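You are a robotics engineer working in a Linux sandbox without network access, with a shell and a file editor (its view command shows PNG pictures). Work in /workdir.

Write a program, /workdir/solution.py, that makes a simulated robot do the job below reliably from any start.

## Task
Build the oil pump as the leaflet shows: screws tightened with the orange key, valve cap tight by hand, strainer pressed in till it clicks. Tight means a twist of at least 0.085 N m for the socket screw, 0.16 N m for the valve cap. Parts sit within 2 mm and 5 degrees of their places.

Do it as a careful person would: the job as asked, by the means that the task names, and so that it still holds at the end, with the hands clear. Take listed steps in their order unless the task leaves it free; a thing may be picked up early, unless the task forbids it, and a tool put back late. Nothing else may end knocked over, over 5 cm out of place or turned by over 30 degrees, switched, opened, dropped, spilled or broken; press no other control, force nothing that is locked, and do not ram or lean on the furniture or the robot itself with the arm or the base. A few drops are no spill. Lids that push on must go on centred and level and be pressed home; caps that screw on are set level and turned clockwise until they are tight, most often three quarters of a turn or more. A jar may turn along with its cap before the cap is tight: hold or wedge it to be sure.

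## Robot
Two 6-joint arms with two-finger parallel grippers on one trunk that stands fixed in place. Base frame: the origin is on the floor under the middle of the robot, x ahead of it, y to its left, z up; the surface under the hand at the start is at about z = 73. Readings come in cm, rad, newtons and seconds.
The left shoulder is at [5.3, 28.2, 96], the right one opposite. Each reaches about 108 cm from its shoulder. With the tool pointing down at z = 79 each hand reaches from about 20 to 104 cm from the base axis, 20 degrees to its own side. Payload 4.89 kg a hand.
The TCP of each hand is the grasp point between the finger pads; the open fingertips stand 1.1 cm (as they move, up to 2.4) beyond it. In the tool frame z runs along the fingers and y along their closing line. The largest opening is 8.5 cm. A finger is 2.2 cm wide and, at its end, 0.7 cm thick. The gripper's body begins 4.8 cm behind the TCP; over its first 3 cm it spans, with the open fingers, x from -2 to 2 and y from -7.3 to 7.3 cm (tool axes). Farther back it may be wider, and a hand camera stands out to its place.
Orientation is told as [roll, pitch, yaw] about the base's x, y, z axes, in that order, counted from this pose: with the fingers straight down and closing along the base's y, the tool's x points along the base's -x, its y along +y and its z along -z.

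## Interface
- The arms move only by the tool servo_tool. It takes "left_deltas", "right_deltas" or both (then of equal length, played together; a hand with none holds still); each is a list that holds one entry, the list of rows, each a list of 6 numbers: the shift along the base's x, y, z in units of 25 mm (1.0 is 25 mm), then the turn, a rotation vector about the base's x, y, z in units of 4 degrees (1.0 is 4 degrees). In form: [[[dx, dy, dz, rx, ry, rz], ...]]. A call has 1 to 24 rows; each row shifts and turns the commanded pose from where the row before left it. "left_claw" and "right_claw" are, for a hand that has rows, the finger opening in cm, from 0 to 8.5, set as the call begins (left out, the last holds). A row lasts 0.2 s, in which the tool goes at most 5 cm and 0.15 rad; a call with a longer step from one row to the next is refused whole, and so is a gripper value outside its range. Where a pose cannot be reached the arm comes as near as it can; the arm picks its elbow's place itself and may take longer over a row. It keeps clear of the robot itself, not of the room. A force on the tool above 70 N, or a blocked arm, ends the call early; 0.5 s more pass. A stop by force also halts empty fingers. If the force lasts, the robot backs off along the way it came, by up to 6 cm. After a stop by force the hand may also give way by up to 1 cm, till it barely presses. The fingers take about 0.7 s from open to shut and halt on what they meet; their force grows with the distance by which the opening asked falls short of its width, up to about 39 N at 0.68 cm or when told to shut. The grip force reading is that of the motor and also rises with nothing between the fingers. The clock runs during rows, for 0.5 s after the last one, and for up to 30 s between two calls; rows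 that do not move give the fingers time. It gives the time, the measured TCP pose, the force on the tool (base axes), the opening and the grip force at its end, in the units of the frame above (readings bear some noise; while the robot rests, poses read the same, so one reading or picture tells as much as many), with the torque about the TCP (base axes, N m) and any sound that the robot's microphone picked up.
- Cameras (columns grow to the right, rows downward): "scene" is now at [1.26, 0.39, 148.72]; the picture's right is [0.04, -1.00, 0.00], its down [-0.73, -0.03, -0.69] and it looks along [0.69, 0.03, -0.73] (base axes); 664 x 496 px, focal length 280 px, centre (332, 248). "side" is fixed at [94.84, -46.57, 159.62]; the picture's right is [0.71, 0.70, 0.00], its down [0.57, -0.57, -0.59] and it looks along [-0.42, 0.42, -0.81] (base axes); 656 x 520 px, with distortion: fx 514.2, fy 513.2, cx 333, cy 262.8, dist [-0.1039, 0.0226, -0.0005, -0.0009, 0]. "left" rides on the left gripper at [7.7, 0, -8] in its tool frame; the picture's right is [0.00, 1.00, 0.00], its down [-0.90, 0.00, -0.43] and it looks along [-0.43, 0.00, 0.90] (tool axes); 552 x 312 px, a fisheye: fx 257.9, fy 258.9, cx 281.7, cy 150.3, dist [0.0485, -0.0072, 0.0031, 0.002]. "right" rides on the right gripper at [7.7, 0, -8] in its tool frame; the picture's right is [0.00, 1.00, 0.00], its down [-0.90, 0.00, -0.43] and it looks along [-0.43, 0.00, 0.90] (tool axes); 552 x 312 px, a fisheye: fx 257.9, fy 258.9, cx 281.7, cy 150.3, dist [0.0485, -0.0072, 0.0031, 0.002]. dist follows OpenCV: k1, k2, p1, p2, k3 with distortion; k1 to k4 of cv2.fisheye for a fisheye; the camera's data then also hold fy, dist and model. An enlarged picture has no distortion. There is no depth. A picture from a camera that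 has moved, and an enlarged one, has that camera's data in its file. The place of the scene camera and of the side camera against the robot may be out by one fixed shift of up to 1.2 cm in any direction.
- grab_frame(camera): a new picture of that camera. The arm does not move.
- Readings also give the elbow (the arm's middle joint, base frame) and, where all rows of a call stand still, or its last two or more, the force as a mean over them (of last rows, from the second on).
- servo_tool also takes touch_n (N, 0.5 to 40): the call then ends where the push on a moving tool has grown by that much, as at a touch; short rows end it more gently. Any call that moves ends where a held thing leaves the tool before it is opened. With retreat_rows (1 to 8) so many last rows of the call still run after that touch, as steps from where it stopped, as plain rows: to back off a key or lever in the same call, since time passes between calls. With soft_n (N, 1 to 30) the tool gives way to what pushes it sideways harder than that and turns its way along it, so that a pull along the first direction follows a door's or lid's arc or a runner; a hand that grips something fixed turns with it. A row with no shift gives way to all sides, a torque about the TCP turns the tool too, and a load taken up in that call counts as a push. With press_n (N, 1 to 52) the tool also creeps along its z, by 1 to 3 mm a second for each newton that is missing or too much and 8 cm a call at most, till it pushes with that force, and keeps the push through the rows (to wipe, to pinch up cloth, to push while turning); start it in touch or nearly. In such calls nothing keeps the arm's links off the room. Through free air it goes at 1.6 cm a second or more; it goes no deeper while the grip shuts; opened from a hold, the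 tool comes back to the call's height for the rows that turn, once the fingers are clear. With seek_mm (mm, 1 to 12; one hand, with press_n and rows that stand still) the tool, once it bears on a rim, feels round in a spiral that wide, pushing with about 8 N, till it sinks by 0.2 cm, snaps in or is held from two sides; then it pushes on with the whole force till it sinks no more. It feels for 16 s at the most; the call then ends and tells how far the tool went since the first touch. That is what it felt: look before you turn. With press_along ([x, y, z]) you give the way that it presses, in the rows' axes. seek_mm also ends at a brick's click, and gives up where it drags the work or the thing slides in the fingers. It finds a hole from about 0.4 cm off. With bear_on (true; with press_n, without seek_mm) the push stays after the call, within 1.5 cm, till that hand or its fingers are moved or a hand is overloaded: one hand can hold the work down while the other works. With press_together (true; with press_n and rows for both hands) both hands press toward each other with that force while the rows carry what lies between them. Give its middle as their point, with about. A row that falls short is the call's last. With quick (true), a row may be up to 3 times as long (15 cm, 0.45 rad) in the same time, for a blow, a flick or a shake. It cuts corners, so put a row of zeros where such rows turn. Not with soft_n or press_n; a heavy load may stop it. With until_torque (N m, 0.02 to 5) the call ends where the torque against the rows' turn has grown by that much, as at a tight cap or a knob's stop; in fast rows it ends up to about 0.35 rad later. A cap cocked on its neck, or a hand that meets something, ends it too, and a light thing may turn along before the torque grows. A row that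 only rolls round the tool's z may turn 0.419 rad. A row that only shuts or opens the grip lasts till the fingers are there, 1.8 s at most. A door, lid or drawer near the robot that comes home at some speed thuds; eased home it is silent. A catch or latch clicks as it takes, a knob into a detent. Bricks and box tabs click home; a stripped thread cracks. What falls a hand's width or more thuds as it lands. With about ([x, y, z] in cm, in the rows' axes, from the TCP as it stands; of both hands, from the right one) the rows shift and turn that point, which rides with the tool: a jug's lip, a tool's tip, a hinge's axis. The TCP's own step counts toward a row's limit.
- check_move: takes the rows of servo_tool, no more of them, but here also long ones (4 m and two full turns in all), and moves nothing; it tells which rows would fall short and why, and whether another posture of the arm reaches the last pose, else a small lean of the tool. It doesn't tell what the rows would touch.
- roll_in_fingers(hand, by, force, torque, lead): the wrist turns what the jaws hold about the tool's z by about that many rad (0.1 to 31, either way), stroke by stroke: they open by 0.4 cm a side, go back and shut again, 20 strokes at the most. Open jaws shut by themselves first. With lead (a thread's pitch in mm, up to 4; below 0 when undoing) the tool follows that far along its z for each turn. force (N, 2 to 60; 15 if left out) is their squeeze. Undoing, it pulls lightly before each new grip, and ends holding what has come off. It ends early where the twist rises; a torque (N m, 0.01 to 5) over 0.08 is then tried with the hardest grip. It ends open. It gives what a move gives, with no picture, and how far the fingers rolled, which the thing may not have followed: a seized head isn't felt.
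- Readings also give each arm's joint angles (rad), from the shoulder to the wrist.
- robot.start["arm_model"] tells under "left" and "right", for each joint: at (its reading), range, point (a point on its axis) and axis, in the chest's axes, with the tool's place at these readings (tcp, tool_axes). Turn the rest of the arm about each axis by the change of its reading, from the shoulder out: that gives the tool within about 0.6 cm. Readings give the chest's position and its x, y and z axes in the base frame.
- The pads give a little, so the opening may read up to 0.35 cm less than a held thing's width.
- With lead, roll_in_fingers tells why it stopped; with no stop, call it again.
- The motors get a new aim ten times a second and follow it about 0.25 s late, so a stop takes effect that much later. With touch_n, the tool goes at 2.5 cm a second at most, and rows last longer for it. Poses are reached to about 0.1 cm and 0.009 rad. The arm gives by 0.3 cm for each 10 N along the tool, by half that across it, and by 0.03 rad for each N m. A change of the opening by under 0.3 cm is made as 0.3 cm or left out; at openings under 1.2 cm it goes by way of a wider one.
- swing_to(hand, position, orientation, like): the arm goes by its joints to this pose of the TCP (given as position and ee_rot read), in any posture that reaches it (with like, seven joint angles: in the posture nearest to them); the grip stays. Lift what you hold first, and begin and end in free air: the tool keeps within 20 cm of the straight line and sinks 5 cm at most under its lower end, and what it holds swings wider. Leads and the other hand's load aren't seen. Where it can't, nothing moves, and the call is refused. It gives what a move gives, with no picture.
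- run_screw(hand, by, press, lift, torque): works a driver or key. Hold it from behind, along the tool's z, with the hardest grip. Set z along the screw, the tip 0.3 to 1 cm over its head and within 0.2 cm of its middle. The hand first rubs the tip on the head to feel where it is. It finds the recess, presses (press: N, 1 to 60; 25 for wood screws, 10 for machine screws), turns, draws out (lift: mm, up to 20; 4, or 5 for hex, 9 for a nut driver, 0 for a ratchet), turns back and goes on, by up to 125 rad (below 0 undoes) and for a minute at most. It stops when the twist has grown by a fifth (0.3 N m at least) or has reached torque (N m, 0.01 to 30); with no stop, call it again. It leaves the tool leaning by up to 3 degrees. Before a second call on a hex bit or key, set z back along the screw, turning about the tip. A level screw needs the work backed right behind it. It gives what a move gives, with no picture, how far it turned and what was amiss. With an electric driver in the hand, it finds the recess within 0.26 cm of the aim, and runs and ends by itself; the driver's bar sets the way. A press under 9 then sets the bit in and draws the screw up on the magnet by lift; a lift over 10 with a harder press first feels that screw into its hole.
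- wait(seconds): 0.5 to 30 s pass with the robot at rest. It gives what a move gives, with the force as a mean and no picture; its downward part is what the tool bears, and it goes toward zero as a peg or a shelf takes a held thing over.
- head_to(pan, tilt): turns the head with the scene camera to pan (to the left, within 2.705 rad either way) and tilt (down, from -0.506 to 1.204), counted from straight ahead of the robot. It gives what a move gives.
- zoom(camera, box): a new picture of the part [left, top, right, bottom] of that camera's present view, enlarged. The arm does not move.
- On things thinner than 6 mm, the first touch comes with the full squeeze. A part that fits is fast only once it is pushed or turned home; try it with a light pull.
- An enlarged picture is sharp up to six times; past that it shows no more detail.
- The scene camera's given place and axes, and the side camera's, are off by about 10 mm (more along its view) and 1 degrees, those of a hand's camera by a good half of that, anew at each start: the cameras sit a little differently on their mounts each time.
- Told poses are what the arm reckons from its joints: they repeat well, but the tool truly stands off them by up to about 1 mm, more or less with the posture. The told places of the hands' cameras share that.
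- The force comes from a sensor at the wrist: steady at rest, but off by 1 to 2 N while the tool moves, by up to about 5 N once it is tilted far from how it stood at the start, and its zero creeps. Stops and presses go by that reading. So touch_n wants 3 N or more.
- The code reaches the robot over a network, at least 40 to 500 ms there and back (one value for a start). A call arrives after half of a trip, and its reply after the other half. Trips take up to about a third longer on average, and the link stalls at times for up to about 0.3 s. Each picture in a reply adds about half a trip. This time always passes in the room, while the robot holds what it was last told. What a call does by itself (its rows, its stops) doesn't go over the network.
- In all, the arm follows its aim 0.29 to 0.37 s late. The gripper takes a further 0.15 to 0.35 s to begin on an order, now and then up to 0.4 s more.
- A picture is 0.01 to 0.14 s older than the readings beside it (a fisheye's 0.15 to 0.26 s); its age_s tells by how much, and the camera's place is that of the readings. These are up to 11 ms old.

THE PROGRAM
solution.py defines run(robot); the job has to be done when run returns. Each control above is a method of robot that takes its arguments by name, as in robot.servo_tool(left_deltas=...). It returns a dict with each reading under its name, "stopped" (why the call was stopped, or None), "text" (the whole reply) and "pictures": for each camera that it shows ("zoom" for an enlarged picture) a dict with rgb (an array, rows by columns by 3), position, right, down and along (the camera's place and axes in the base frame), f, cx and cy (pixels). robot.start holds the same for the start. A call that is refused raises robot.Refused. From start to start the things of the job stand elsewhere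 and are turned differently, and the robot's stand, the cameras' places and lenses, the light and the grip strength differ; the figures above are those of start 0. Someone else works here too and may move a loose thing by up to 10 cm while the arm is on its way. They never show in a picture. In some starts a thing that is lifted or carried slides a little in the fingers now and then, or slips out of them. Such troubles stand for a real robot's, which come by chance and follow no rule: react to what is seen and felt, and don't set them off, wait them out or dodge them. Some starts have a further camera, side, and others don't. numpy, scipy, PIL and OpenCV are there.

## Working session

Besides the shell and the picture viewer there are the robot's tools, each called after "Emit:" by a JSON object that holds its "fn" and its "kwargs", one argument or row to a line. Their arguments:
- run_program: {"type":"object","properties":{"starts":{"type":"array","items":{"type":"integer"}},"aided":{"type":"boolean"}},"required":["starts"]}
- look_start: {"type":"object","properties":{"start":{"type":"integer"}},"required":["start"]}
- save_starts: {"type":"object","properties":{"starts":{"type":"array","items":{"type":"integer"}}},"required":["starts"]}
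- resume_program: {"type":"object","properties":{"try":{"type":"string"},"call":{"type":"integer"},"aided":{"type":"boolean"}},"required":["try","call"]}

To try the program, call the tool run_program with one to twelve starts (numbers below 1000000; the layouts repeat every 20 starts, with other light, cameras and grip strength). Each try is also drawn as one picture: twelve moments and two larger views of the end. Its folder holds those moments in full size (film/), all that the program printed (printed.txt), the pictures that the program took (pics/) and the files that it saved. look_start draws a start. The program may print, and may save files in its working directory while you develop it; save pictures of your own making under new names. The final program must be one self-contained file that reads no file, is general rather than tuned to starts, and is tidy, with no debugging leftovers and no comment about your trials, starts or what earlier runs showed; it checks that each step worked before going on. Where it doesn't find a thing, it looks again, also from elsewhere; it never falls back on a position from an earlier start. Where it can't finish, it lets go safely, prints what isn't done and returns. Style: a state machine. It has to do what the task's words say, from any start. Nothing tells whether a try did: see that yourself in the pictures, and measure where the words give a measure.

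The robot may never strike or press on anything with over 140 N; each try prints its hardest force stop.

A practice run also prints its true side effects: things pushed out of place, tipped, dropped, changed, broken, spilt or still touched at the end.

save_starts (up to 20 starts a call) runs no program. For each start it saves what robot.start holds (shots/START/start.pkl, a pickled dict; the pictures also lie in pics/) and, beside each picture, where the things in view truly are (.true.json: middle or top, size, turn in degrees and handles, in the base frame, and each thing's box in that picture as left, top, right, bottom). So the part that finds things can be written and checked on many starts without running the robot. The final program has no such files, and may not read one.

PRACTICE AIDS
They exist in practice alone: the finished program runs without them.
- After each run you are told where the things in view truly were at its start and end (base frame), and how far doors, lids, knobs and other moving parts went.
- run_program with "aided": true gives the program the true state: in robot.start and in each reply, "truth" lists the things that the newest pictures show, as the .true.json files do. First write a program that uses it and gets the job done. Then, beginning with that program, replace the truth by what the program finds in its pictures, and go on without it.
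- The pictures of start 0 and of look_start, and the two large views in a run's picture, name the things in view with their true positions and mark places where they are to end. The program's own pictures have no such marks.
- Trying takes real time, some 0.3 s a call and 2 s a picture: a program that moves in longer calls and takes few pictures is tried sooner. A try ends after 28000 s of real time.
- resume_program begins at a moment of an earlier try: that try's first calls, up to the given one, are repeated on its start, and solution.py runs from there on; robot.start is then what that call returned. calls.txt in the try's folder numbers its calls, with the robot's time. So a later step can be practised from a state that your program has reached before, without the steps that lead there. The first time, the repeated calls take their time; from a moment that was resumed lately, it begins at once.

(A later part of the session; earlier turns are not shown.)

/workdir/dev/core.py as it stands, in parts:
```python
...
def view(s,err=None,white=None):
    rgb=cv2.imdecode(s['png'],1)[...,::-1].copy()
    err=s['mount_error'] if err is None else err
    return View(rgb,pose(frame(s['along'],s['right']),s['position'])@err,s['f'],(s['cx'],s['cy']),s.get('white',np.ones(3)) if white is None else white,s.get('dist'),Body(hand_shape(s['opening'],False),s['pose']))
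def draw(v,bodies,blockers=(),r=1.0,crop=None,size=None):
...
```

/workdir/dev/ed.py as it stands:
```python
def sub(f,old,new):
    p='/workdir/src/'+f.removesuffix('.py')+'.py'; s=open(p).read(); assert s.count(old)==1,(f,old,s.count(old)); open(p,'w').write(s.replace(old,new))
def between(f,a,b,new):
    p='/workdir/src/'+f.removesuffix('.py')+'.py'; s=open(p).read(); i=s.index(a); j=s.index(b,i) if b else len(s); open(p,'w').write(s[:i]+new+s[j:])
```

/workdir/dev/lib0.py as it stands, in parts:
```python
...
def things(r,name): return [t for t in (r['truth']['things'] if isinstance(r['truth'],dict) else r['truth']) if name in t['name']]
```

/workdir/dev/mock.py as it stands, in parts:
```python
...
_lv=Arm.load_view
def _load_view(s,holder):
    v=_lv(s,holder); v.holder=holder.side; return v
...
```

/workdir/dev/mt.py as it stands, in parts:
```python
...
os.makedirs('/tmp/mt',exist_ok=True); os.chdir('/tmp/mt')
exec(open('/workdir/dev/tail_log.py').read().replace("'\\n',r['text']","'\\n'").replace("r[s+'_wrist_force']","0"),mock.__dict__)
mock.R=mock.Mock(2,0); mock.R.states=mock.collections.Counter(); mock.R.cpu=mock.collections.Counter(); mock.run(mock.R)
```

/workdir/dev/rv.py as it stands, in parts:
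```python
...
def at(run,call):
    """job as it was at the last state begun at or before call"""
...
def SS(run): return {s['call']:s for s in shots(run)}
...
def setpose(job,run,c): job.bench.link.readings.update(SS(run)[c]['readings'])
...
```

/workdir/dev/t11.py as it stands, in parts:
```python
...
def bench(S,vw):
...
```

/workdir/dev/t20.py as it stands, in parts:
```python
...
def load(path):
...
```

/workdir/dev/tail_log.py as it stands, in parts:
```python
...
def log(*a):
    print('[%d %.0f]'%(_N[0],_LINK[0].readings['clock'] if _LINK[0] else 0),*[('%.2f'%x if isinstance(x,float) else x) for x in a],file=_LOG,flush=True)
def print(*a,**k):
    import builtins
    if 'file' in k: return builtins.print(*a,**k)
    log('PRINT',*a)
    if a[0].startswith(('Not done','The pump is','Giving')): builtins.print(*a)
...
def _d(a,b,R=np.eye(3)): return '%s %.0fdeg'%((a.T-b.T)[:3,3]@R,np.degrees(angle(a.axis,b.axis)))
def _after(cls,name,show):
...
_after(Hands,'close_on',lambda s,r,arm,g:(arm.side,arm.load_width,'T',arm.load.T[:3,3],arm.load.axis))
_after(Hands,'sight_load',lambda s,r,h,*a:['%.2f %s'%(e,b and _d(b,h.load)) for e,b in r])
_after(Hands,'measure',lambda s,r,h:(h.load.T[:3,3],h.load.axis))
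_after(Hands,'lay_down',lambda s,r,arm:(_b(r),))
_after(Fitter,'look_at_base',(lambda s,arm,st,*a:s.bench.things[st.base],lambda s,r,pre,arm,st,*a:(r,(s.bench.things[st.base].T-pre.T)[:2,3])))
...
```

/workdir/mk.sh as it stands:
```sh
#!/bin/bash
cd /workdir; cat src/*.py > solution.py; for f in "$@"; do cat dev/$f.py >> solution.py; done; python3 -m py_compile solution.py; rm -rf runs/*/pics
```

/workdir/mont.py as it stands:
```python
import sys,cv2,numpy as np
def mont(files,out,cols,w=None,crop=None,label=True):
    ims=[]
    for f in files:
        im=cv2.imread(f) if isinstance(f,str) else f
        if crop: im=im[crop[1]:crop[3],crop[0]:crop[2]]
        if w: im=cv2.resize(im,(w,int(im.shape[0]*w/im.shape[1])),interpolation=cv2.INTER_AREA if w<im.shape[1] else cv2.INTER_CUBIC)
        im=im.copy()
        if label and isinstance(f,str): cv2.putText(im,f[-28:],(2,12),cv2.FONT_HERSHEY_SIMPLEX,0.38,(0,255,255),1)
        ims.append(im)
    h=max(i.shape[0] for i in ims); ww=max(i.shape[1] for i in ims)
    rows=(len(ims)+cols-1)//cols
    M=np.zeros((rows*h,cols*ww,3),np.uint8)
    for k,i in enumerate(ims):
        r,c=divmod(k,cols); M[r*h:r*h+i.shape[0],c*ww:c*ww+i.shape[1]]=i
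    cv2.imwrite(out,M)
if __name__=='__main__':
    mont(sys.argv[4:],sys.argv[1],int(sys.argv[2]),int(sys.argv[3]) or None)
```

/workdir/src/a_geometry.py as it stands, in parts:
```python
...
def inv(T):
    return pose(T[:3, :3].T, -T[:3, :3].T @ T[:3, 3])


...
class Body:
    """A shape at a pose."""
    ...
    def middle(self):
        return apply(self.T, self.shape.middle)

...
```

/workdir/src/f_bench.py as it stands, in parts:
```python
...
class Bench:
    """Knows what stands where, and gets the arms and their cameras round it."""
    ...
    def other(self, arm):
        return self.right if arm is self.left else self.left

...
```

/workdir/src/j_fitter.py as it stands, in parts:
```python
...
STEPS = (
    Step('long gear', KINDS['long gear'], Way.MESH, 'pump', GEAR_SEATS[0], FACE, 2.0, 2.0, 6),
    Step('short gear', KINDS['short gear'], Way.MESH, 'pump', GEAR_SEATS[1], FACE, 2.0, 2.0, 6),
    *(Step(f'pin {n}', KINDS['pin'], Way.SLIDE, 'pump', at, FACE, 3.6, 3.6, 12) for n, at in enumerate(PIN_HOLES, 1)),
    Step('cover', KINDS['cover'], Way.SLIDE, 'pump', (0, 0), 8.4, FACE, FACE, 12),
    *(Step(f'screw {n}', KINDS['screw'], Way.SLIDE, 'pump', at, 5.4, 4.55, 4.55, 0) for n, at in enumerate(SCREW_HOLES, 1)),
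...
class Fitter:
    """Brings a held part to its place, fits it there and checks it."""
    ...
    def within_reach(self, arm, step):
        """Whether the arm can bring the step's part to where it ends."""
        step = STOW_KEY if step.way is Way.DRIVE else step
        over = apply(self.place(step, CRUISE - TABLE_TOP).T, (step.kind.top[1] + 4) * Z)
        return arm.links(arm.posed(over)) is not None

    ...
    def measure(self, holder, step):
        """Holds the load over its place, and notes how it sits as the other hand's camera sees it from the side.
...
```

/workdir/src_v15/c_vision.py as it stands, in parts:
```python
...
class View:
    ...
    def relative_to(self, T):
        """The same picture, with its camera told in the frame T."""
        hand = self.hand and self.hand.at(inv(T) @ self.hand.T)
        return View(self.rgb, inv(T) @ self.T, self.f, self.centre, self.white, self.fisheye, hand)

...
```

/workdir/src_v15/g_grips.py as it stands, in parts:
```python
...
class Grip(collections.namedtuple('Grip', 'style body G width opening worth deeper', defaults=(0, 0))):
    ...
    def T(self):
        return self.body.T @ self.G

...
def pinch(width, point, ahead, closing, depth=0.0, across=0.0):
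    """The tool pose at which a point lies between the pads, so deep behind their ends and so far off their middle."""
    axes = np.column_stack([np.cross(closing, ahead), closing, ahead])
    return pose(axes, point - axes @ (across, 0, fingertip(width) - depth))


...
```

```bash
cd /workdir/dev; python3 - <<'E'
from ed import sub
import re
s=open('tail_log.py').read()
s=s.replace("""_after(Hands,'sight_load',lambda s,r,h,*a:['%.2f %s'%(e,b and _d(b,h.load)) for e,b in r])
_after(Hands,'measure',lambda s,r,h:(h.load.T[:3,3],h.load.axis))
""","""_sl=sight_load
def sight_load(h,views,aside):
    e,b=r=_sl(h,views,aside); log('  sight_load','%.2f %s'%(e,b and _d(b,h.load))); return r
_after(Fitter,'measure',lambda s,r,h,st:(h.load.T[:3,3],h.load.axis))
_sb=Fitter.sight_base
def _sight_base(s,arm,st,bl):
    r=_sb(s,arm,st,bl)
    if not arm.load and s.bench.other(arm).load: log('  watcher sees base',r and (r.T-s.bench.things[st.base].T)[:2,3])
    return r
Fitter.sight_base=_sight_base
""")
open('tail_log.py','w').write(s)
E
cat mock.py; cat mt.py | head -40; cat t61.py
```

```text
# kinematic stand-in for the robot with oracle vision: checks the logic and the planning
import glob,pickle,sys,time,traceback
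for _f in sorted(glob.glob('/workdir/src/*.py')): exec(compile(open(_f).read(),_f,'exec'))
np.set_printoptions(precision=2,suppress=True,linewidth=170)
LYING={'long gear':(68,122,90),'short gear':(55,125,90),'plunger':(96,84),'spring':(90,),'cap':(90,180),'strainer':(67,180),'pin':(90,),'screw':(79,79,180),'cover':(0,180),'key':(90,90,-1)}
class Stop(BaseException): pass
class Mock:
    class Refused(Exception): pass
    def __init__(s,st,seed,scatter=0,trouble=0,verbose=False):
        s.rng=np.random.default_rng(seed); s.start=pickle.load(open(f'/workdir/shots/{st}/start.pkl','rb')); W=pickle.load(open(f'/workdir/dev/world{st}.pkl','rb'))
        s.fixed={n:Body(sh,W[n]) for n,sh in(('pump',PUMP),('gear board',GEAR_BOARD),('cover board',COVER_BOARD),('post',KEY_POST),('leaflet',LEAFLET))}
        s.fixed['table']=Body(Shape([Block(*zip(*W['table']))]),pose()); s.fixed['wall']=Body(Shape([Block((-50,150),(W['wall'],150),(0,250))]),pose())
        s.fixed['back wall']=Body(Shape([Block((W['table'][1][0],200),(-150,150),(0,250))]),pose())
        s.parts=[[KINDS[k],Body(KINDS[k].shape,T)] for k,T in W['parts']]
        key=[p for p in s.parts if p[0].name=='key'][0][1]; s.fixed['post']=Body(KEY_POST,pose(W['post'][:3,:3],(*key.T[:2,3],73)))
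        s.T={a:pose(Rotation.from_euler('xyz',s.start[a+'_ee_rot']).as_matrix()@HAND_DOWN,s.start[a+'_position']) for a in('left','right')}
        s.mount={a:inv(s.T[a])@pose(frame(s.start['pictures'][a]['along'],s.start['pictures'][a]['right']),s.start['pictures'][a]['position']) for a in s.T}
        s.open=dict.fromkeys(s.T,8.53); s.held={}; s.clock=0; s.calls=0; s.pics=0; s.turn=collections.Counter(); s.trouble=trouble; s.notes=[]; s.verbose=verbose; s.tag=''; s.done=set()
        for p in s.parts:
            if p[0].name!='key' and s.rng.random()<scatter: s.drop(p,p[1].middle,10,p[0].name=='screw' or s.rng.random()<.5)
    def note(s,t):
        s.notes.append(f'{s.tag}: {t}')
        if s.verbose: print('   !',t)
    def drop(s,p,near,far,lying=True):
        k,b=p
        for i in range(3000):
            tilt=np.radians(s.rng.choice(LYING[k.name])) if lying and k.name in LYING else np.pi/2 if k.name=='key' else 0
            if k.name=='key' and tilt==0: tilt=np.pi/2
            x=Body(k.shape,pose(rot(s.rng.uniform(0,6.3)*Z)@(rot(tilt*X) if tilt>=0 else rot(np.radians(69)*Y)))); c=near+np.append(s.rng.uniform(-1,1,2)*(far+i/100),0)
            x=x.at(moved(x.T,c-x.middle)); x=x.at(moved(x.T,(s.rng.choice([73,73.9])+.01-x.bottom)*Z))
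            pts=apply(x.T,k.shape.surface(.2)); low=pts[pts[:,2]<x.bottom+.12]
            if min(o.distance(pts).min() for o in s.bodies([p]))>-.001 and np.min([o.distance(low) for o in s.fixed.values()],0).max()<.16 and x.middle[0]<s.fixed['leaflet'].T[0,3]-2: p[1]=x; return
    def bodies(s,without=()): return list(s.fixed.values())+[p[1] for p in s.parts if not any(p is q for q in without)]
    def reply(s,stopped=None,text='',**more):
        s.calls+=1
        if s.calls>4000: raise Stop('too many calls')
        r=dict(stopped=stopped,text=text,clock=s.clock,pictures={},**more)
        for a,T in s.T.items(): r.update({a+'_position':T[:3,3].tolist(),a+'_ee_rot':Rotation.from_matrix(T[:3,:3]@HAND_DOWN).as_euler('xyz').tolist(),a+'_width':s.open[a]})
        return r
    def seat(s,p):
        for step in STEPS:
            if step.kind is p[0]:
                o=apply(inv(s.fixed[step.base].T@shift(*step.at)),max(p[0].twins(p[1]),key=lambda x:x.axis[2]).T[:3,3])
                if np.hypot(*o[:2])<.2 and abs(p[1].axis[2])>.99: return step,o[2]
        return None,0
    def claw(s,a,w):
        if a in s.held:
            if w>s.open[a]+.1:
                p=s.held.pop(a)[0]; s.open[a]=w
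                if not any(p is q[0] for q in s.held.values()):
                    step,z=s.seat(p)
                    if step and z<step.mouth: p[1]=p[1].at(moved(p[1].T,(min(z,step.rest)-z)*Z))
                    elif min(o.distance(apply(p[1].T,p[0].shape.surface(.2))).min() for o in s.bodies([p]))>.3: s.note('dropped '+p[0].name); s.drop(p,p[1].middle,5)
            return
        if w<s.open[a]:
            best=None
            for p in s.parts:
                q=apply(inv(s.T[a])@p[1].T,p[0].shape.surface(.1)); tip=fingertip(p[0].top[0])
                q=q[(np.abs(q[:,0])<1.1)&(q[:,2]<tip)&(q[:,2]>tip-3.7)&(np.abs(q[:,1])<s.open[a]/2+.05)]
                if len(q) and np.ptp(q[:,1])>w: best=p,np.ptp(q[:,1]),(q[:,1].max()+q[:,1].min())/2
            if best:
                p,s.open[a],off=best
                if not any(p is q[0] for q in s.held.values()): p[1]=p[1].at(moved(p[1].T,-off*s.T[a][:3,1]))
                s.held[a]=p,inv(s.T[a])@p[1].T; return
        s.open[a]=w
    def put(s,a,T):
        s.T[a]=T
        if a in s.held: p,G=s.held[a]; p[1]=p[1].at(T@G)
    def hit(s,a):
        T=s.T[a]; own=[s.held[a][0]] if a in s.held else []
        pts,rad=hand_balls(round(s.open[a],1)); pts=apply(T,pts)
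        for name,o in [*s.fixed.items(),*((p[0].name,p[1]) for p in s.parts if not any(p is q for q in own))]:
            if o.distance(T[:3,3])<26 and (o.distance(pts)-rad*.3).min()<-.06: return 'hand',name
        if own:
            p=own[0]; step,z=s.seat(p)
            if step: return ('load','seat') if z<(step.rest if step.way is not Way.DRIVE else 0)-.02 and step.title not in s.done else None
            pts=apply(p[1].T,p[0].shape.surface(.3))
            for name,o in [*s.fixed.items(),*((q[0].name,q[1]) for q in s.parts if q is not p)]:
                if p[0].name=='key' and name=='screw' and np.linalg.norm((o.T-p[1].T)[:2,3])<.6: continue
                if o.distance(T[:3,3])<15 and o.distance(pts).min()<-.12: return 'load',name
    def servo_tool(s,**k):
        s.clock+=.9; rows={a:k[a+'_deltas'][0] for a in s.T if a+'_deltas' in k}; n=len(next(iter(rows.values())))
        assert 1<=n<=24 and all(len(r)==n for r in rows.values())
        for a in rows:
            for r in rows[a]:
                if np.linalg.norm(r[:3])*2.5>5 or np.radians(np.linalg.norm(r[3:])*4)>.15: raise s.Refused(f'row too long {r}')
            if a+'_claw' in k: s.claw(a,k[a+'_claw']); s.clock+=.8
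        for i in range(n):
            for a in rows:
                r=np.array(rows[a][i]); old=s.T[a]; s.clock+=max(.2,np.linalg.norm(r[:3]) if 'touch_n' in k else 0)/len(rows)
                if not r.any(): continue
                s.put(a,pose(rot(np.radians(4*r[3:]))@old[:3,:3],old[:3,3]+2.5*r[:3])); h=s.hit(a)
                if h and 'press_n' not in k:
                    if h[1]!='seat' and not(s.tag.endswith('LAY_DOWN') and h[1]=='table') and k.get('touch_n')!=3: s.note(f'{a} {h} {"touch" if "touch_n" in k else "CRASH"}')
                    s.put(a,old); return s.reply('force')
                if s.trouble and a in s.held and 'touch_n' not in k and s.rng.random()<.002*s.trouble and len(s.held)==1:
                    p=s.held.pop(a)[0]; s.note('(slip) '+p[0].name); s.open[a]=0.03; s.drop(p,p[1].middle,5); return s.reply('the held thing left')
        if s.trouble and s.tag.endswith('PICK') and 'touch_n' not in k and not s.held and s.rng.random()<.03*s.trouble:
            p=min(s.parts,key=lambda p:np.linalg.norm(p[1].middle-s.T[a][:3,3]))
            if p[0].name!='key' and not s.seat(p)[0] and np.linalg.norm(p[1].middle-s.T[a][:3,3])>3: s.note('(moved) '+p[0].name); s.drop(p,p[1].middle,7,abs(p[1].axis[2])<.9)
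        if 'press_n' in k and a in s.held:
            step,z=s.seat(s.held[a][0])
            if step and step.way is Way.CLICK and k['press_n']>=19 and step.title not in s.done:
                s.done.add(step.title); s.put(a,moved(s.T[a],(step.home-z)*Z)); return s.reply(text='heard: snap\n')
        return s.reply()
    def wait(s,seconds): s.clock+=seconds; return s.reply()
    def run_screw(s,hand,**k):
        s.clock+=60; step,z=s.seat(s.held[hand][0]); assert step and step.way is Way.DRIVE and 6.6<z<7.6,(step,z)
        s.turn[step.title]+=1; s.put(hand,moved(s.T[hand],(5.65-z)*Z)@pose(rot(s.rng.normal(0,.012,3)*(1,1,0))))
        tight=s.turn[step.title]>2
        if tight: s.done.add(step.title)
        return s.reply('the twist has grown' if tight else None,turned=11.)
    def roll_in_fingers(s,hand,**k):
        s.clock+=50; s.turn['cap']+=1; p=s.held[hand][0] if hand in s.held else s.cap; s.cap=p; s.held.pop(hand,None); s.open[hand]=3.8
        d=-.275*Z; p[1]=p[1].at(moved(p[1].T,d)); s.T[hand]=moved(s.T[hand],d)
        return s.reply('the twist at the wrist rose' if s.turn['cap']>1 else None,**{'fingers rolled':12.})
    def pic(s,a,name,box=None):
        s.clock+=.5; s.pics+=1; C=s.T[a]@s.mount[a]; r=s.reply()
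        r['pictures']={name:dict(rgb=np.zeros((552,552,3),np.uint8),position=C[:3,3],right=C[:3,0],along=C[:3,2],f=300,cx=276,cy=276)}; return r
    def zoom(s,camera,box):
        assert 0<=box[0]<box[2]<=552 and 0<=box[1]<box[3]<=312,box
        return s.pic(camera,'zoom')
    def grab_frame(s,camera): return s.pic(camera,camera)
R=None
def truth_of(body,views):
    h=getattr(views[0],'holder',None); F=inv(R.T[h]) if h else np.eye(4)
    c=[b.at(F@b.T) for b in R.bodies() if b.shape is body.shape]; return min(c,key=lambda b:np.linalg.norm(b.middle-body.middle))
_lv=Arm.load_view
def _load_view(s,holder):
    v=_lv(s,holder); v.holder=holder.side; return v
Arm.load_view=_load_view
def bore_down(cap,views): return cap
def fit(body,views,slack,blockers=(),give=(1,1,1,.5,.5,.5),axes=None,about=None):
    assert views and all(isinstance(v,View) for v in views); [b.T for b in blockers]
    t=truth_of(body,views); k=[k for k in KINDS.values() if k.shape is body.shape]
    if k: t=min(k[0].twins(t),key=lambda x:turn_between(x.T,body.T) if not x.shape.round else angle(x.axis,body.axis))
    if body.shape is KEY_POST: t=t.at(pose(body.T[:3,:3],t.T[:3,3]))
    if body.shape.round: t=t.at(pose(frame(t.axis,body.T[:3,0]),t.T[:3,3]))
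    if np.linalg.norm(t.middle-body.middle)>2*slack+.2 or turn_between(t.T,body.T)>(.4 if give[3]>1e-3 else .03 if k else .4): return body,.05
    return t.at(moved(t.T,R.rng.normal(0,.015,3))),.7
def colour_match(body,views,blockers=()): return .6*(np.linalg.norm(truth_of(body,views).middle-body.middle)<.15)
def scan(shape,views,centre,span,ground,odd=False,keep=4): return [b for b in R.bodies() if b.shape is shape and np.linalg.norm((b.middle-centre)[:2])<span+.5]
def blobs(views,stuff,radius,table,known,count):
    eye=np.mean([v.eye for v in views],0)+(8,0,0)
    return [p[1].middle for p in R.parts if p[0].blob[0]==stuff and np.abs(p[1].middle-eye)[:2].max()<26]
def calibrate(pump,views,slack,blockers=()): return R.fixed['pump'],np.eye(4),.8
def mat_colour(*a): return np.ones(3)
Bench.spot_pump=lambda s,v:R.fixed['pump'].at(R.fixed['pump'].T)
def _chart(s,v): s.things.update({n:b for n,b in R.fixed.items() if n!='pump'})
Bench.chart=_chart; Bench.refine_board=lambda *a:None
Finder.clutter=lambda s,b,v:np.zeros((0,3))
_cal=Bench.calibrate
def _c(s,arm): _cal(s,arm); arm.mount_error=np.eye(4); return np.eye(4)
Bench.calibrate=_c
def wrap(name):
    f=getattr(Job,name)
    def g(s):
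        R.tag=f'{s.step.title if s.step else ""} {name.upper()}'; t=time.process_time(); c=R.clock
        try: return f(s)
        except Setback as e: R.note(f'setback {e}'); raise
        except Exception: R.note('BUG '+traceback.format_exc()[-700:]); raise Stop('bug')
        finally:
            R.states[name]+=1; R.cpu[name]+=time.process_time()-t
            if R.verbose: print(R.tag,s.arm.side,'%.0fs cpu %.1f'%(R.clock-c,time.process_time()-t),flush=True)
    setattr(Job,name,g)
for _s in State:
    if _s is not State.DONE: wrap(_s.name.lower())
def play(st,seed,scatter=0,trouble=0,verbose=False):
    global R,print
    R=Mock(st,seed,scatter,trouble,verbose); R.states=collections.Counter(); R.cpu=collections.Counter(); t=time.time()
    import io
    try:
        with contextlib.redirect_stdout(sys.stdout if verbose else io.StringIO()): job=Job(R); R.job=job; job.run()
    except Stop as e: R.note(f'STOP {e}')
    bad=[p[0].name for p in R.parts if not R.seat(p)[0]]
    print(f'== {st} {seed}','OK' if not bad and not job.todo and not job.undone else f'FAIL {bad}',f'{R.clock:.0f}s {R.calls} calls {R.pics} pics cpu {time.time()-t:.0f}',{k:R.states[k] for k in('hand_over','lay_down','measure','find')},flush=True)
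    for n,c in list(collections.Counter(R.notes).items())[:12]: print('    ',n,f'x{c}' if c>1 else '')
if __name__=='__main__':
    sc,tr=float(sys.argv[1]),float(sys.argv[2])
    for a in sys.argv[3:]:
        st,_,seed=a.rstrip('v').partition(':'); play(int(st),int(seed or 0),sc,tr,a.endswith('v'))
import mock,os
os.makedirs('/tmp/mt',exist_ok=True); os.chdir('/tmp/mt')
exec(open('/workdir/dev/tail_log.py').read().replace("'\\n',r['text']","'\\n'").replace("r[s+'_wrist_force']","0"),mock.__dict__)
mock.R=mock.Mock(2,0); mock.R.states=mock.collections.Counter(); mock.R.cpu=mock.collections.Counter(); mock.run(mock.R)
from rv import *
run='015_start23'
for c0,a,b in ((554,629,642),(412,495,507)):
    j=at(run,c0)
    vs=[v for c,v in views(run,a,b) if v.fisheye is None]
    print(len(vs),{n:t.middle.round(1) for n,t in j.bench.things.items() if 'screw' in n})
    for e,body in j.finder.spot(KINDS['screw'],vs,on_pump=True): print('%.2f'%e,body.middle.round(2),body.axis.round(2),j.bench.clearance(body.middle[None]+0.4*Z,['table']))
    x,y,_=j.bench.things['pump'].middle
    known=[t for n,t in j.bench.things.items() if n in j.bench.fitted and t.shape.round]
    print([p.round(1) for p in blobs(vs,'black',0.55,Block((x - 9, x + 9), (y - 9, y + 9), (TABLE_TOP, TABLE_TOP + FACE)),known,13)])
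```

```bash
cd /workdir/dev; cat rv.py; cat L.sh; ls ../runs; free -m; df -h /workdir | tail -1
```

```text
# helpers to look at a logged run
from core import *
import os
_cwd=os.getcwd(); os.makedirs('/tmp/mt',exist_ok=True); os.chdir('/tmp/mt'); _src=open('/workdir/dev/tail_log.py').read()
exec(_src[_src.index('_SHAPES='):_src.index('_SNAPS=')]+_src[_src.index('class _Wrap'):_src.index('def _wrap_state')]); _N=[0]; _LINK=[0]; os.chdir(_cwd)
import pickle as _pk
class Rb:
    start={}
    class Refused(Exception): pass
def at(run,call):
    """job as it was at the last state begun at or before call"""
    f=open(f'/workdir/runs/{run}/snaps.pkl','rb'); pickle.load(f); n=0
    with contextlib.suppress(EOFError):
        while True:
            d=pickle.load(f)
            if d['n']>call: break
            n=d['n']
    return _restore(Rb(),run,n,True)[0]
@functools.lru_cache(2)
def SS(run): return {s['call']:s for s in shots(run)}
def views(run,a,b): return [(c,view(s)) for c,s in SS(run).items() if a<=c<=b]
def setpose(job,run,c): job.bench.link.readings.update(SS(run)[c]['readings'])
def label(im,t): cv2.putText(im,t,(2,12),0,.42,(0,255,255)); return im
def plain(v,n=300): return cv2.resize(gam(v.rgb[...,::-1]),(n,int(n*v.rgb.shape[0]/v.rgb.shape[1])),interpolation=cv2.INTER_AREA)
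import re as _re
@functools.lru_cache(4)
def REP(run):
    out={}
    for block in open(f'/workdir/runs/{run}/replies.txt').read().split('--- ')[1:]:
        head,*lines=block.split('\n'); d={'head':head}
        for l in lines:
            m=_re.match(r'\s*([\w ]+): (\[[-\d., ]*\]|[-\d.]+)$',l)
            if m: d[m[1]]=json.loads(m[2])
        out[int(head.split()[0])]=d
    return out
def setrep(job,run,c): job.bench.link.readings.update(REP(run)[c])
L () { awk -v a=$2 -v b=$3 '{n=substr($1,2)+0} n>=a&&n<=b' runs/$(ls runs | grep "_start$1$" | tail -1)/log.txt | sed -E 's/stopped in row [0-9]+ \((left|right) hand\): //; s/ +/ /g; s/; the commanded pose is now the measured one//' | cut -c1-${W:-150}; }
P () { for s in "$@"; do echo "== $s"; L $s 0 9999 | grep "PRINT\|BUG\|GUARD" | sed 's/PRINT //' | cut -c1-110; done; }
002_start0
003_start0
003_start17
004_start0
004_start1
004_start12
004_start13
004_start16
004_start17
004_start2
004_start3
004_start4
004_start6
004_start7
004_start9
005_start2
006_start2
007_start2
008_start2
009_start2
010_start2
011_start2
012_start2
013_start10
013_start11
013_start14
013_start15
013_start18
013_start19
013_start22
013_start37
013_start5
013_start8
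014_start14
014_start15
014_start21
014_start26
014_start57
015_start23
015_start24
015_start25
015_start28
015_start30
015_start31
015_start34
015_start35
015_start38
015_start39
               total        used        free      shared  buff/cache   available
Mem:            3984         357        3646          13         209        3627
Swap:              0           0           0
/dev/vda        252G  3.1G   79G   4% /
```

```bash
cd /workdir/dev; export OMP_NUM_THREADS=1 OPENBLAS_NUM_THREADS=1; python3 - <<'E'
s=open('mock.py').read()
s=s.replace("""def _load_view(s,holder):
    v=_lv(s,holder);""","""def _load_view(s,holder,*a):
    v=_lv(s,holder,*a);""")
open('mock.py','w').write(s)
E
(timeout 560 python3 mock.py 0 0 0 1 4 13 17 2 3 > /tmp/m1.txt 2>&1 &) ; timeout 560 python3 mock.py 0.5 3 2:1 3:2 6:3 7:4 9:5 > /tmp/m2.txt 2>&1; sleep 5; cat /tmp/m1.txt /tmp/m2.txt
```

```text
== 0 0 OK 1595s 591 calls 224 pics cpu 33 {'hand_over': 4, 'lay_down': 0, 'measure': 1, 'find': 13}
== 1 0 OK 1730s 648 calls 237 pics cpu 43 {'hand_over': 6, 'lay_down': 1, 'measure': 1, 'find': 14}
== 4 0 OK 1704s 637 calls 234 pics cpu 40 {'hand_over': 5, 'lay_down': 1, 'measure': 1, 'find': 14}
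== 13 0 OK 1648s 615 calls 231 pics cpu 42 {'hand_over': 5, 'lay_down': 0, 'measure': 1, 'find': 13}
== 17 0 OK 1764s 670 calls 245 pics cpu 43 {'hand_over': 7, 'lay_down': 1, 'measure': 1, 'find': 14}
== 2 0 OK 1588s 595 calls 224 pics cpu 33 {'hand_over': 3, 'lay_down': 1, 'measure': 1, 'find': 14}
== 2 1 OK 1823s 733 calls 288 pics cpu 46 {'hand_over': 7, 'lay_down': 1, 'measure': 1, 'find': 18}
     screw 1 PICK: (moved) screw 
     screw 1 PICK: setback the part is no longer where it was 
     screw 3 HAND_OVER: (slip) screw x2
     screw 3 HAND_OVER: setback the right arm was stopped: the held thing left x2
     strainer HAND_OVER: (slip) strainer 
     strainer HAND_OVER: setback the left arm was stopped: the held thing left 
== 3 2 OK 2015s 870 calls 353 pics cpu 53 {'hand_over': 10, 'lay_down': 1, 'measure': 1, 'find': 21}
     screw 1 HAND_OVER: (slip) screw 
     screw 1 HAND_OVER: setback the right arm was stopped: the held thing left 
     screw 2 HAND_OVER: (slip) screw x3
     screw 2 HAND_OVER: setback the right arm was stopped: the held thing left 
     screw 2 OFFER: (slip) screw 
     screw 2 OFFER: setback the left arm was stopped: the held thing left 
     screw 2 HAND_OVER: setback the left arm was stopped: the held thing left x2
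     spring PICK: (moved) spring 
     spring PICK: setback the part is no longer where it was 
     spring LAY_DOWN: (slip) spring 
     spring LAY_DOWN: setback the left arm was stopped: the held thing left 
     valve cap PICK: (moved) cap 
== 6 3 OK 1796s 705 calls 272 pics cpu 46 {'hand_over': 7, 'lay_down': 0, 'measure': 1, 'find': 15}
     pin 1 PICK: (moved) pin 
     pin 1 PICK: setback the part is no longer where it was 
     screw 2 OFFER: (slip) screw 
     screw 2 OFFER: setback the left arm was stopped: the held thing left 
== 7 4 OK 2198s 964 calls 376 pics cpu 65 {'hand_over': 10, 'lay_down': 3, 'measure': 1, 'find': 24}
     long gear OFFER: (slip) long gear 
     long gear OFFER: setback the left arm was stopped: the held thing left 
     long gear PICK: (moved) long gear 
     long gear PICK: setback the part is no longer where it was 
     short gear OFFER: (slip) short gear 
     short gear OFFER: setback the left arm was stopped: the held thing left 
     screw 1 OFFER: (slip) screw 
     screw 1 OFFER: setback the left arm was stopped: the held thing left 
     screw 2 HAND_OVER: (slip) screw 
     screw 2 HAND_OVER: setback the right arm was stopped: the held thing left 
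     screw 2 PICK: (moved) screw 
     screw 2 PICK: setback the part is no longer where it was 
== 9 5 OK 1829s 734 calls 278 pics cpu 45 {'hand_over': 6, 'lay_down': 2, 'measure': 1, 'find': 17}
     screw 2 PICK: (moved) screw 
     screw 2 PICK: setback the part is no longer where it was 
     valve cap PICK: (moved) cap 
     valve cap PICK: setback the part is no longer where it was 
```

```bash
cd /workdir/dev; export OMP_NUM_THREADS=1 OPENBLAS_NUM_THREADS=1; cat > t62.py <<'E'
from rv import *
class Got(Exception): pass
import sys
for run in sorted(os.listdir('/workdir/runs')):
    if not run.startswith(('015','014')): continue
    try: j=at(run,99999)
    except Exception as e: print(run,e); continue
    b=j.bench; out=[]
    for step in STEPS:
        if step.title in('pin 2','screw 2','screw 3','spring','short gear','plunger'): continue
        for arm in b.arms:
            for a in b.arms: a.load=None
            w,tips=step.kind.top
            G=pinch(w,tips*Z,-Z,Y); arm.load=Body(step.kind.shape,inv(G)); b.link.readings[arm.side+'_width']=w; b.link.readings[b.other(arm).side+'_width']=8.5
            saved=dict(b.things)
            for n in list(b.things):
                if n==step.title or n.startswith('key'): del b.things[n]
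            log=[]
            def rb(a,T,O,opening=None,_f=Bench.room_between): r=_f(b,a,T,O,opening); log.append((T,O)); return r
            b.room_between=rb
            def rest(a): raise Got
            b.rest=rest
            try: j.fitter.measure(arm,step)
            except Got:
                T,O=log[-1]; z=T[:3,2]; out.append('%s%s:%.1f/%.1f'%(step.title[:2]+step.title[-1],arm.side[0],abs(np.arctan2(z[1],z[0])),np.arcsin(-z[2]))) if abs(abs(np.arctan2(z[1],z[0]))-1.25)>.01 or abs(np.arcsin(-z[2])-.7)>.01 else 0
            except NoWay: out.append(step.title+arm.side[0]+' NOWAY'+('' if j.fitter.within_reach(arm,step) else '(unreach)'))
            b.things=saved
    print(run,b.things['pump'].middle.round(0),out)
E
timeout 500 python3 t62.py; timeout 100 python3 t61.py
```

```text
014_start14 [70.  3. 76.] ['key back in its postl NOWAY(unreach)']
014_start15 [67. -2. 76.] ['key back in its postl NOWAY(unreach)']
014_start21 [70. -2. 76.] ['key back in its postl NOWAY(unreach)']
014_start26 [58.  5. 76.] ['key back in its postl NOWAY(unreach)']
014_start57 [57.  9. 76.] ['key back in its postl NOWAY(unreach)']
015_start23 [66.  3. 76.] ['key back in its postl NOWAY(unreach)']
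015_start24 [63.  7. 76.] ['key back in its postl NOWAY(unreach)']
015_start25 [57. 14. 76.] []
015_start28 [66.  0. 76.] ['key back in its postl NOWAY(unreach)']
015_start30 [56.  4. 76.] ['key back in its postl NOWAY(unreach)']
015_start31 [67.  9. 76.] ['key back in its postl NOWAY(unreach)']
015_start34 [70.  3. 76.] ['key back in its postl NOWAY(unreach)']
015_start35 [67. -2. 76.] ['key back in its postl NOWAY(unreach)']
015_start38 [60.  4. 76.] ['key back in its postl NOWAY(unreach)']
015_start39 [ 61. -10.  76.] ['key back in its postl NOWAY(unreach)']
8 {'screw 1': array([62.3,  1.9, 78.5]), 'screw 2': array([69.7,  0.9, 78.5])}
0.81 [69.17  5.09 78.75] [-0.44  0.88  0.15] [0.581]
0.62 [71.68  3.72 78.08] [-0.56  0.04  0.83] [0.318]
0.61 [63.79  7.47 78.84] [-0.13 -0.98 -0.15] [1.409]
0.50 [60.92  6.11 78.83] [-0.53 -0.83 -0.18] [1.318]
0.45 [61.23  1.56 79.97] [0.57 0.5  0.66] [1.097]
[array([60.8,  5.9, 78. ]), array([71.9,  4.1, 78. ]), array([72.5,  2.3, 78.7]), array([68.9,  6.2, 78.7]), array([59.9,  2.3, 79.4]), array([63.2,  6.8, 80.1]), array([71.3,  0.8, 78. ]), array([59. ,  5.9, 78. ]), array([67.1,  6.8, 78. ]), array([59.6,  4.1, 79.4]), array([63.2,  0.5, 78. ]), array([58.1,  9.2, 79.4]), array([61.1, -0.7, 79.4])]
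8 {'screw 7': array([ 84.3, -51.6,  73.6]), 'screw 1': array([62.3,  1.9, 78.5])}
0.80 [69.24  5.11 78.7 ] [-0.45  0.88  0.17] [0.552]
0.79 [69.24  5.11 78.7 ] [-0.45  0.88  0.17] [0.552]
0.63 [72.09  4.23 78.59] [-0.72  0.11 -0.68] [0.685]
0.52 [61.56  2.12 79.31] [ 0.98 -0.15 -0.14] [0.435]
0.51 [60.91  6.14 78.79] [-0.51 -0.84 -0.18] [1.297]
0.49 [60.27  5.75 78.57] [ 0.81 -0.23  0.54] [0.713]
0.47 [67.13  7.03 78.69] [-0.11 -0.98 -0.15] [1.295]
[array([60.9,  6. , 78. ]), array([72.9,  2.4, 78. ]), array([72. ,  5.4, 78. ]), array([72. ,  4.2, 78. ]), array([69.3,  6.3, 78. ]), array([60.3,  2.4, 78. ]), array([63.3,  6.9, 80.1]), array([59.1,  6. , 78. ]), array([66.6,  6.3, 80.1]), array([58.2,  9.3, 78.7]), array([63. ,  0.6, 78.7]), array([59.7,  4.2, 79.4]), array([69.6,  4.5, 80.1])]
```

```bash
cd /workdir/dev; export OMP_NUM_THREADS=1 OPENBLAS_NUM_THREADS=1; timeout 300 python3 mt.py; grep -c . /tmp/mt/log.txt; grep -i "error\|BUG\|watcher\|sight_load\|measure" /tmp/mt/log.txt | head -20; cd ..; . dev/L.sh; W=150 L 23 1405 1440
```

```text
The pump is built.
308
[225 357]   sight_load 1.00 [0.02 0.01 0.01] 0deg
[291 485]   sight_load 1.00 [ 0.    0.   -0.01] 0deg
[337 570]   sight_load 1.00 [-0.02 -0.01 -0.02] 0deg
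[373 636] ## screw 1 tight MEASURE r cpu 24
[378 647]   watcher sees base [ 0.01 -0.01]
[381 652]   sight_load 0.94 [ 0.    0.03 -0.  ] 0deg
[381 652]   measure [0.   0.03 9.85] [-0.  0. -1.]
[1410 3995] < servo l {'touch_n': 3} [35.36, -15.94, 75.52] [-0.5, -1.6, 0.9] touch
[1411 3996] < servo l {'touch_n': 3} [35.36, -15.94, 75.52] [-0.5, -1.8, 1.0] touch
[1412 3998] close_on left 0.56 T [-5.71 0. 1.76] [ 1. -0. -0.]
[1413 4001] ## key back in its post HAND_OVER l cpu 412
[1421 4023] sight_load 0.03 [-0.6 0.08 0.75] 8deg
[1421 4023] PRINT key back in its post: the part cannot be made out in the hand
[1421 4023] ## key back in its post RECOVER l cpu 417
[1422 4028] ## key back in its post HAND_OVER l cpu 417
[1430 4045] sight_load 0.04 [-0.58 -0.09 -1.03] 4deg
[1430 4045] PRINT key back in its post: the part cannot be made out in the hand
[1430 4045] ## key back in its post RECOVER l cpu 424
[1431 4052] ## key back in its post HAND_OVER l cpu 424
[1439 4068] sight_load 0.07 [-0.47 -0.07 -0.42] 1deg
[1439 4068] PRINT key back in its post: the part cannot be made out in the hand
[1439 4068] ## key back in its post RECOVER l cpu 431
[1440 4075] ## key back in its post LAY_DOWN l cpu 431
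```

```bash
cd /workdir/dev; export OMP_NUM_THREADS=1 OPENBLAS_NUM_THREADS=1; cat > t63.py <<'E'
from rv import *
import time
run='015_start23'
j=at(run,1413); b=j.bench; giver=b.left
S=SS(run); cs=[c for c in S if 1413<c<=1421]; print(cs,[S[c]['side'] for c in cs])
setpose(j,run,cs[-1])
vs=[view(S[c]).relative_to(giver.pose) for c in cs]
giver.load_view=lambda h:vs[-1]
t=time.time(); e,body=sight_load(giver,vs[:-1],0.15); print(e,body.T[:3,3],body.axis,giver.load.axis,time.time()-t)
mont([draw(v,[body]) for v in vs])
E
timeout 500 python3 t63.py; grep -n "def draw\|def mont" -A6 core.py | head -30
```

```text
[1418, 1420, 1421] ['right', 'right', 'left']
0.8561034026676514 [ 0.661 -0.018 -4.152] [0.016 0.01  1.   ] [ 1. -0. -0.] 8.449669361114502
18:def draw(v,bodies,blockers=(),r=1.0,crop=None,size=None):
19-    im=gam(v.rgb[...,::-1]).copy()
20-    for b in bodies:
21-        p,t=v.outline(b,blockers)
22-        for u in v.project(apply(b.T,p)): cv2.circle(im,(int(u[0]*16),int(u[1]*16)),int(16*r),(255,0,255),-1,cv2.LINE_AA,4)
23-    if crop:
24-        b=bodies[0]; u=v.project(b.middle); h=crop*b.shape.reach*v.f/np.linalg.norm(b.middle-v.eye)Traceback (most recent call last):
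  File "/workdir/dev/t63.py", line 10, in <module>
    mont([draw(v,[body]) for v in vs])
    ~~~~^^^^^^^^^^^^^^^^^^^^^^^^^^^^^^
TypeError: mont() missing 2 required positional arguments: 'out' and 'cols'
```

```bash
cd /workdir; rm -rf src_v16; cp -r src src_v16; rm -rf runs/004_* runs/013_*/shots.pkl; ./mk.sh tail_log; grep -n "_RESUME=\|_UNTIL=" solution.py | cut -c1-200
```

```text
2516:_SHOTS=open('shots.pkl','wb'); _T0=_time.time(); _LIMIT=[6000]; _TAG=['']; _LOG=open('log.txt','w'); _N=[0]; _LINK=[None]; _RESUME=[None]; _UNTIL=[None]
```

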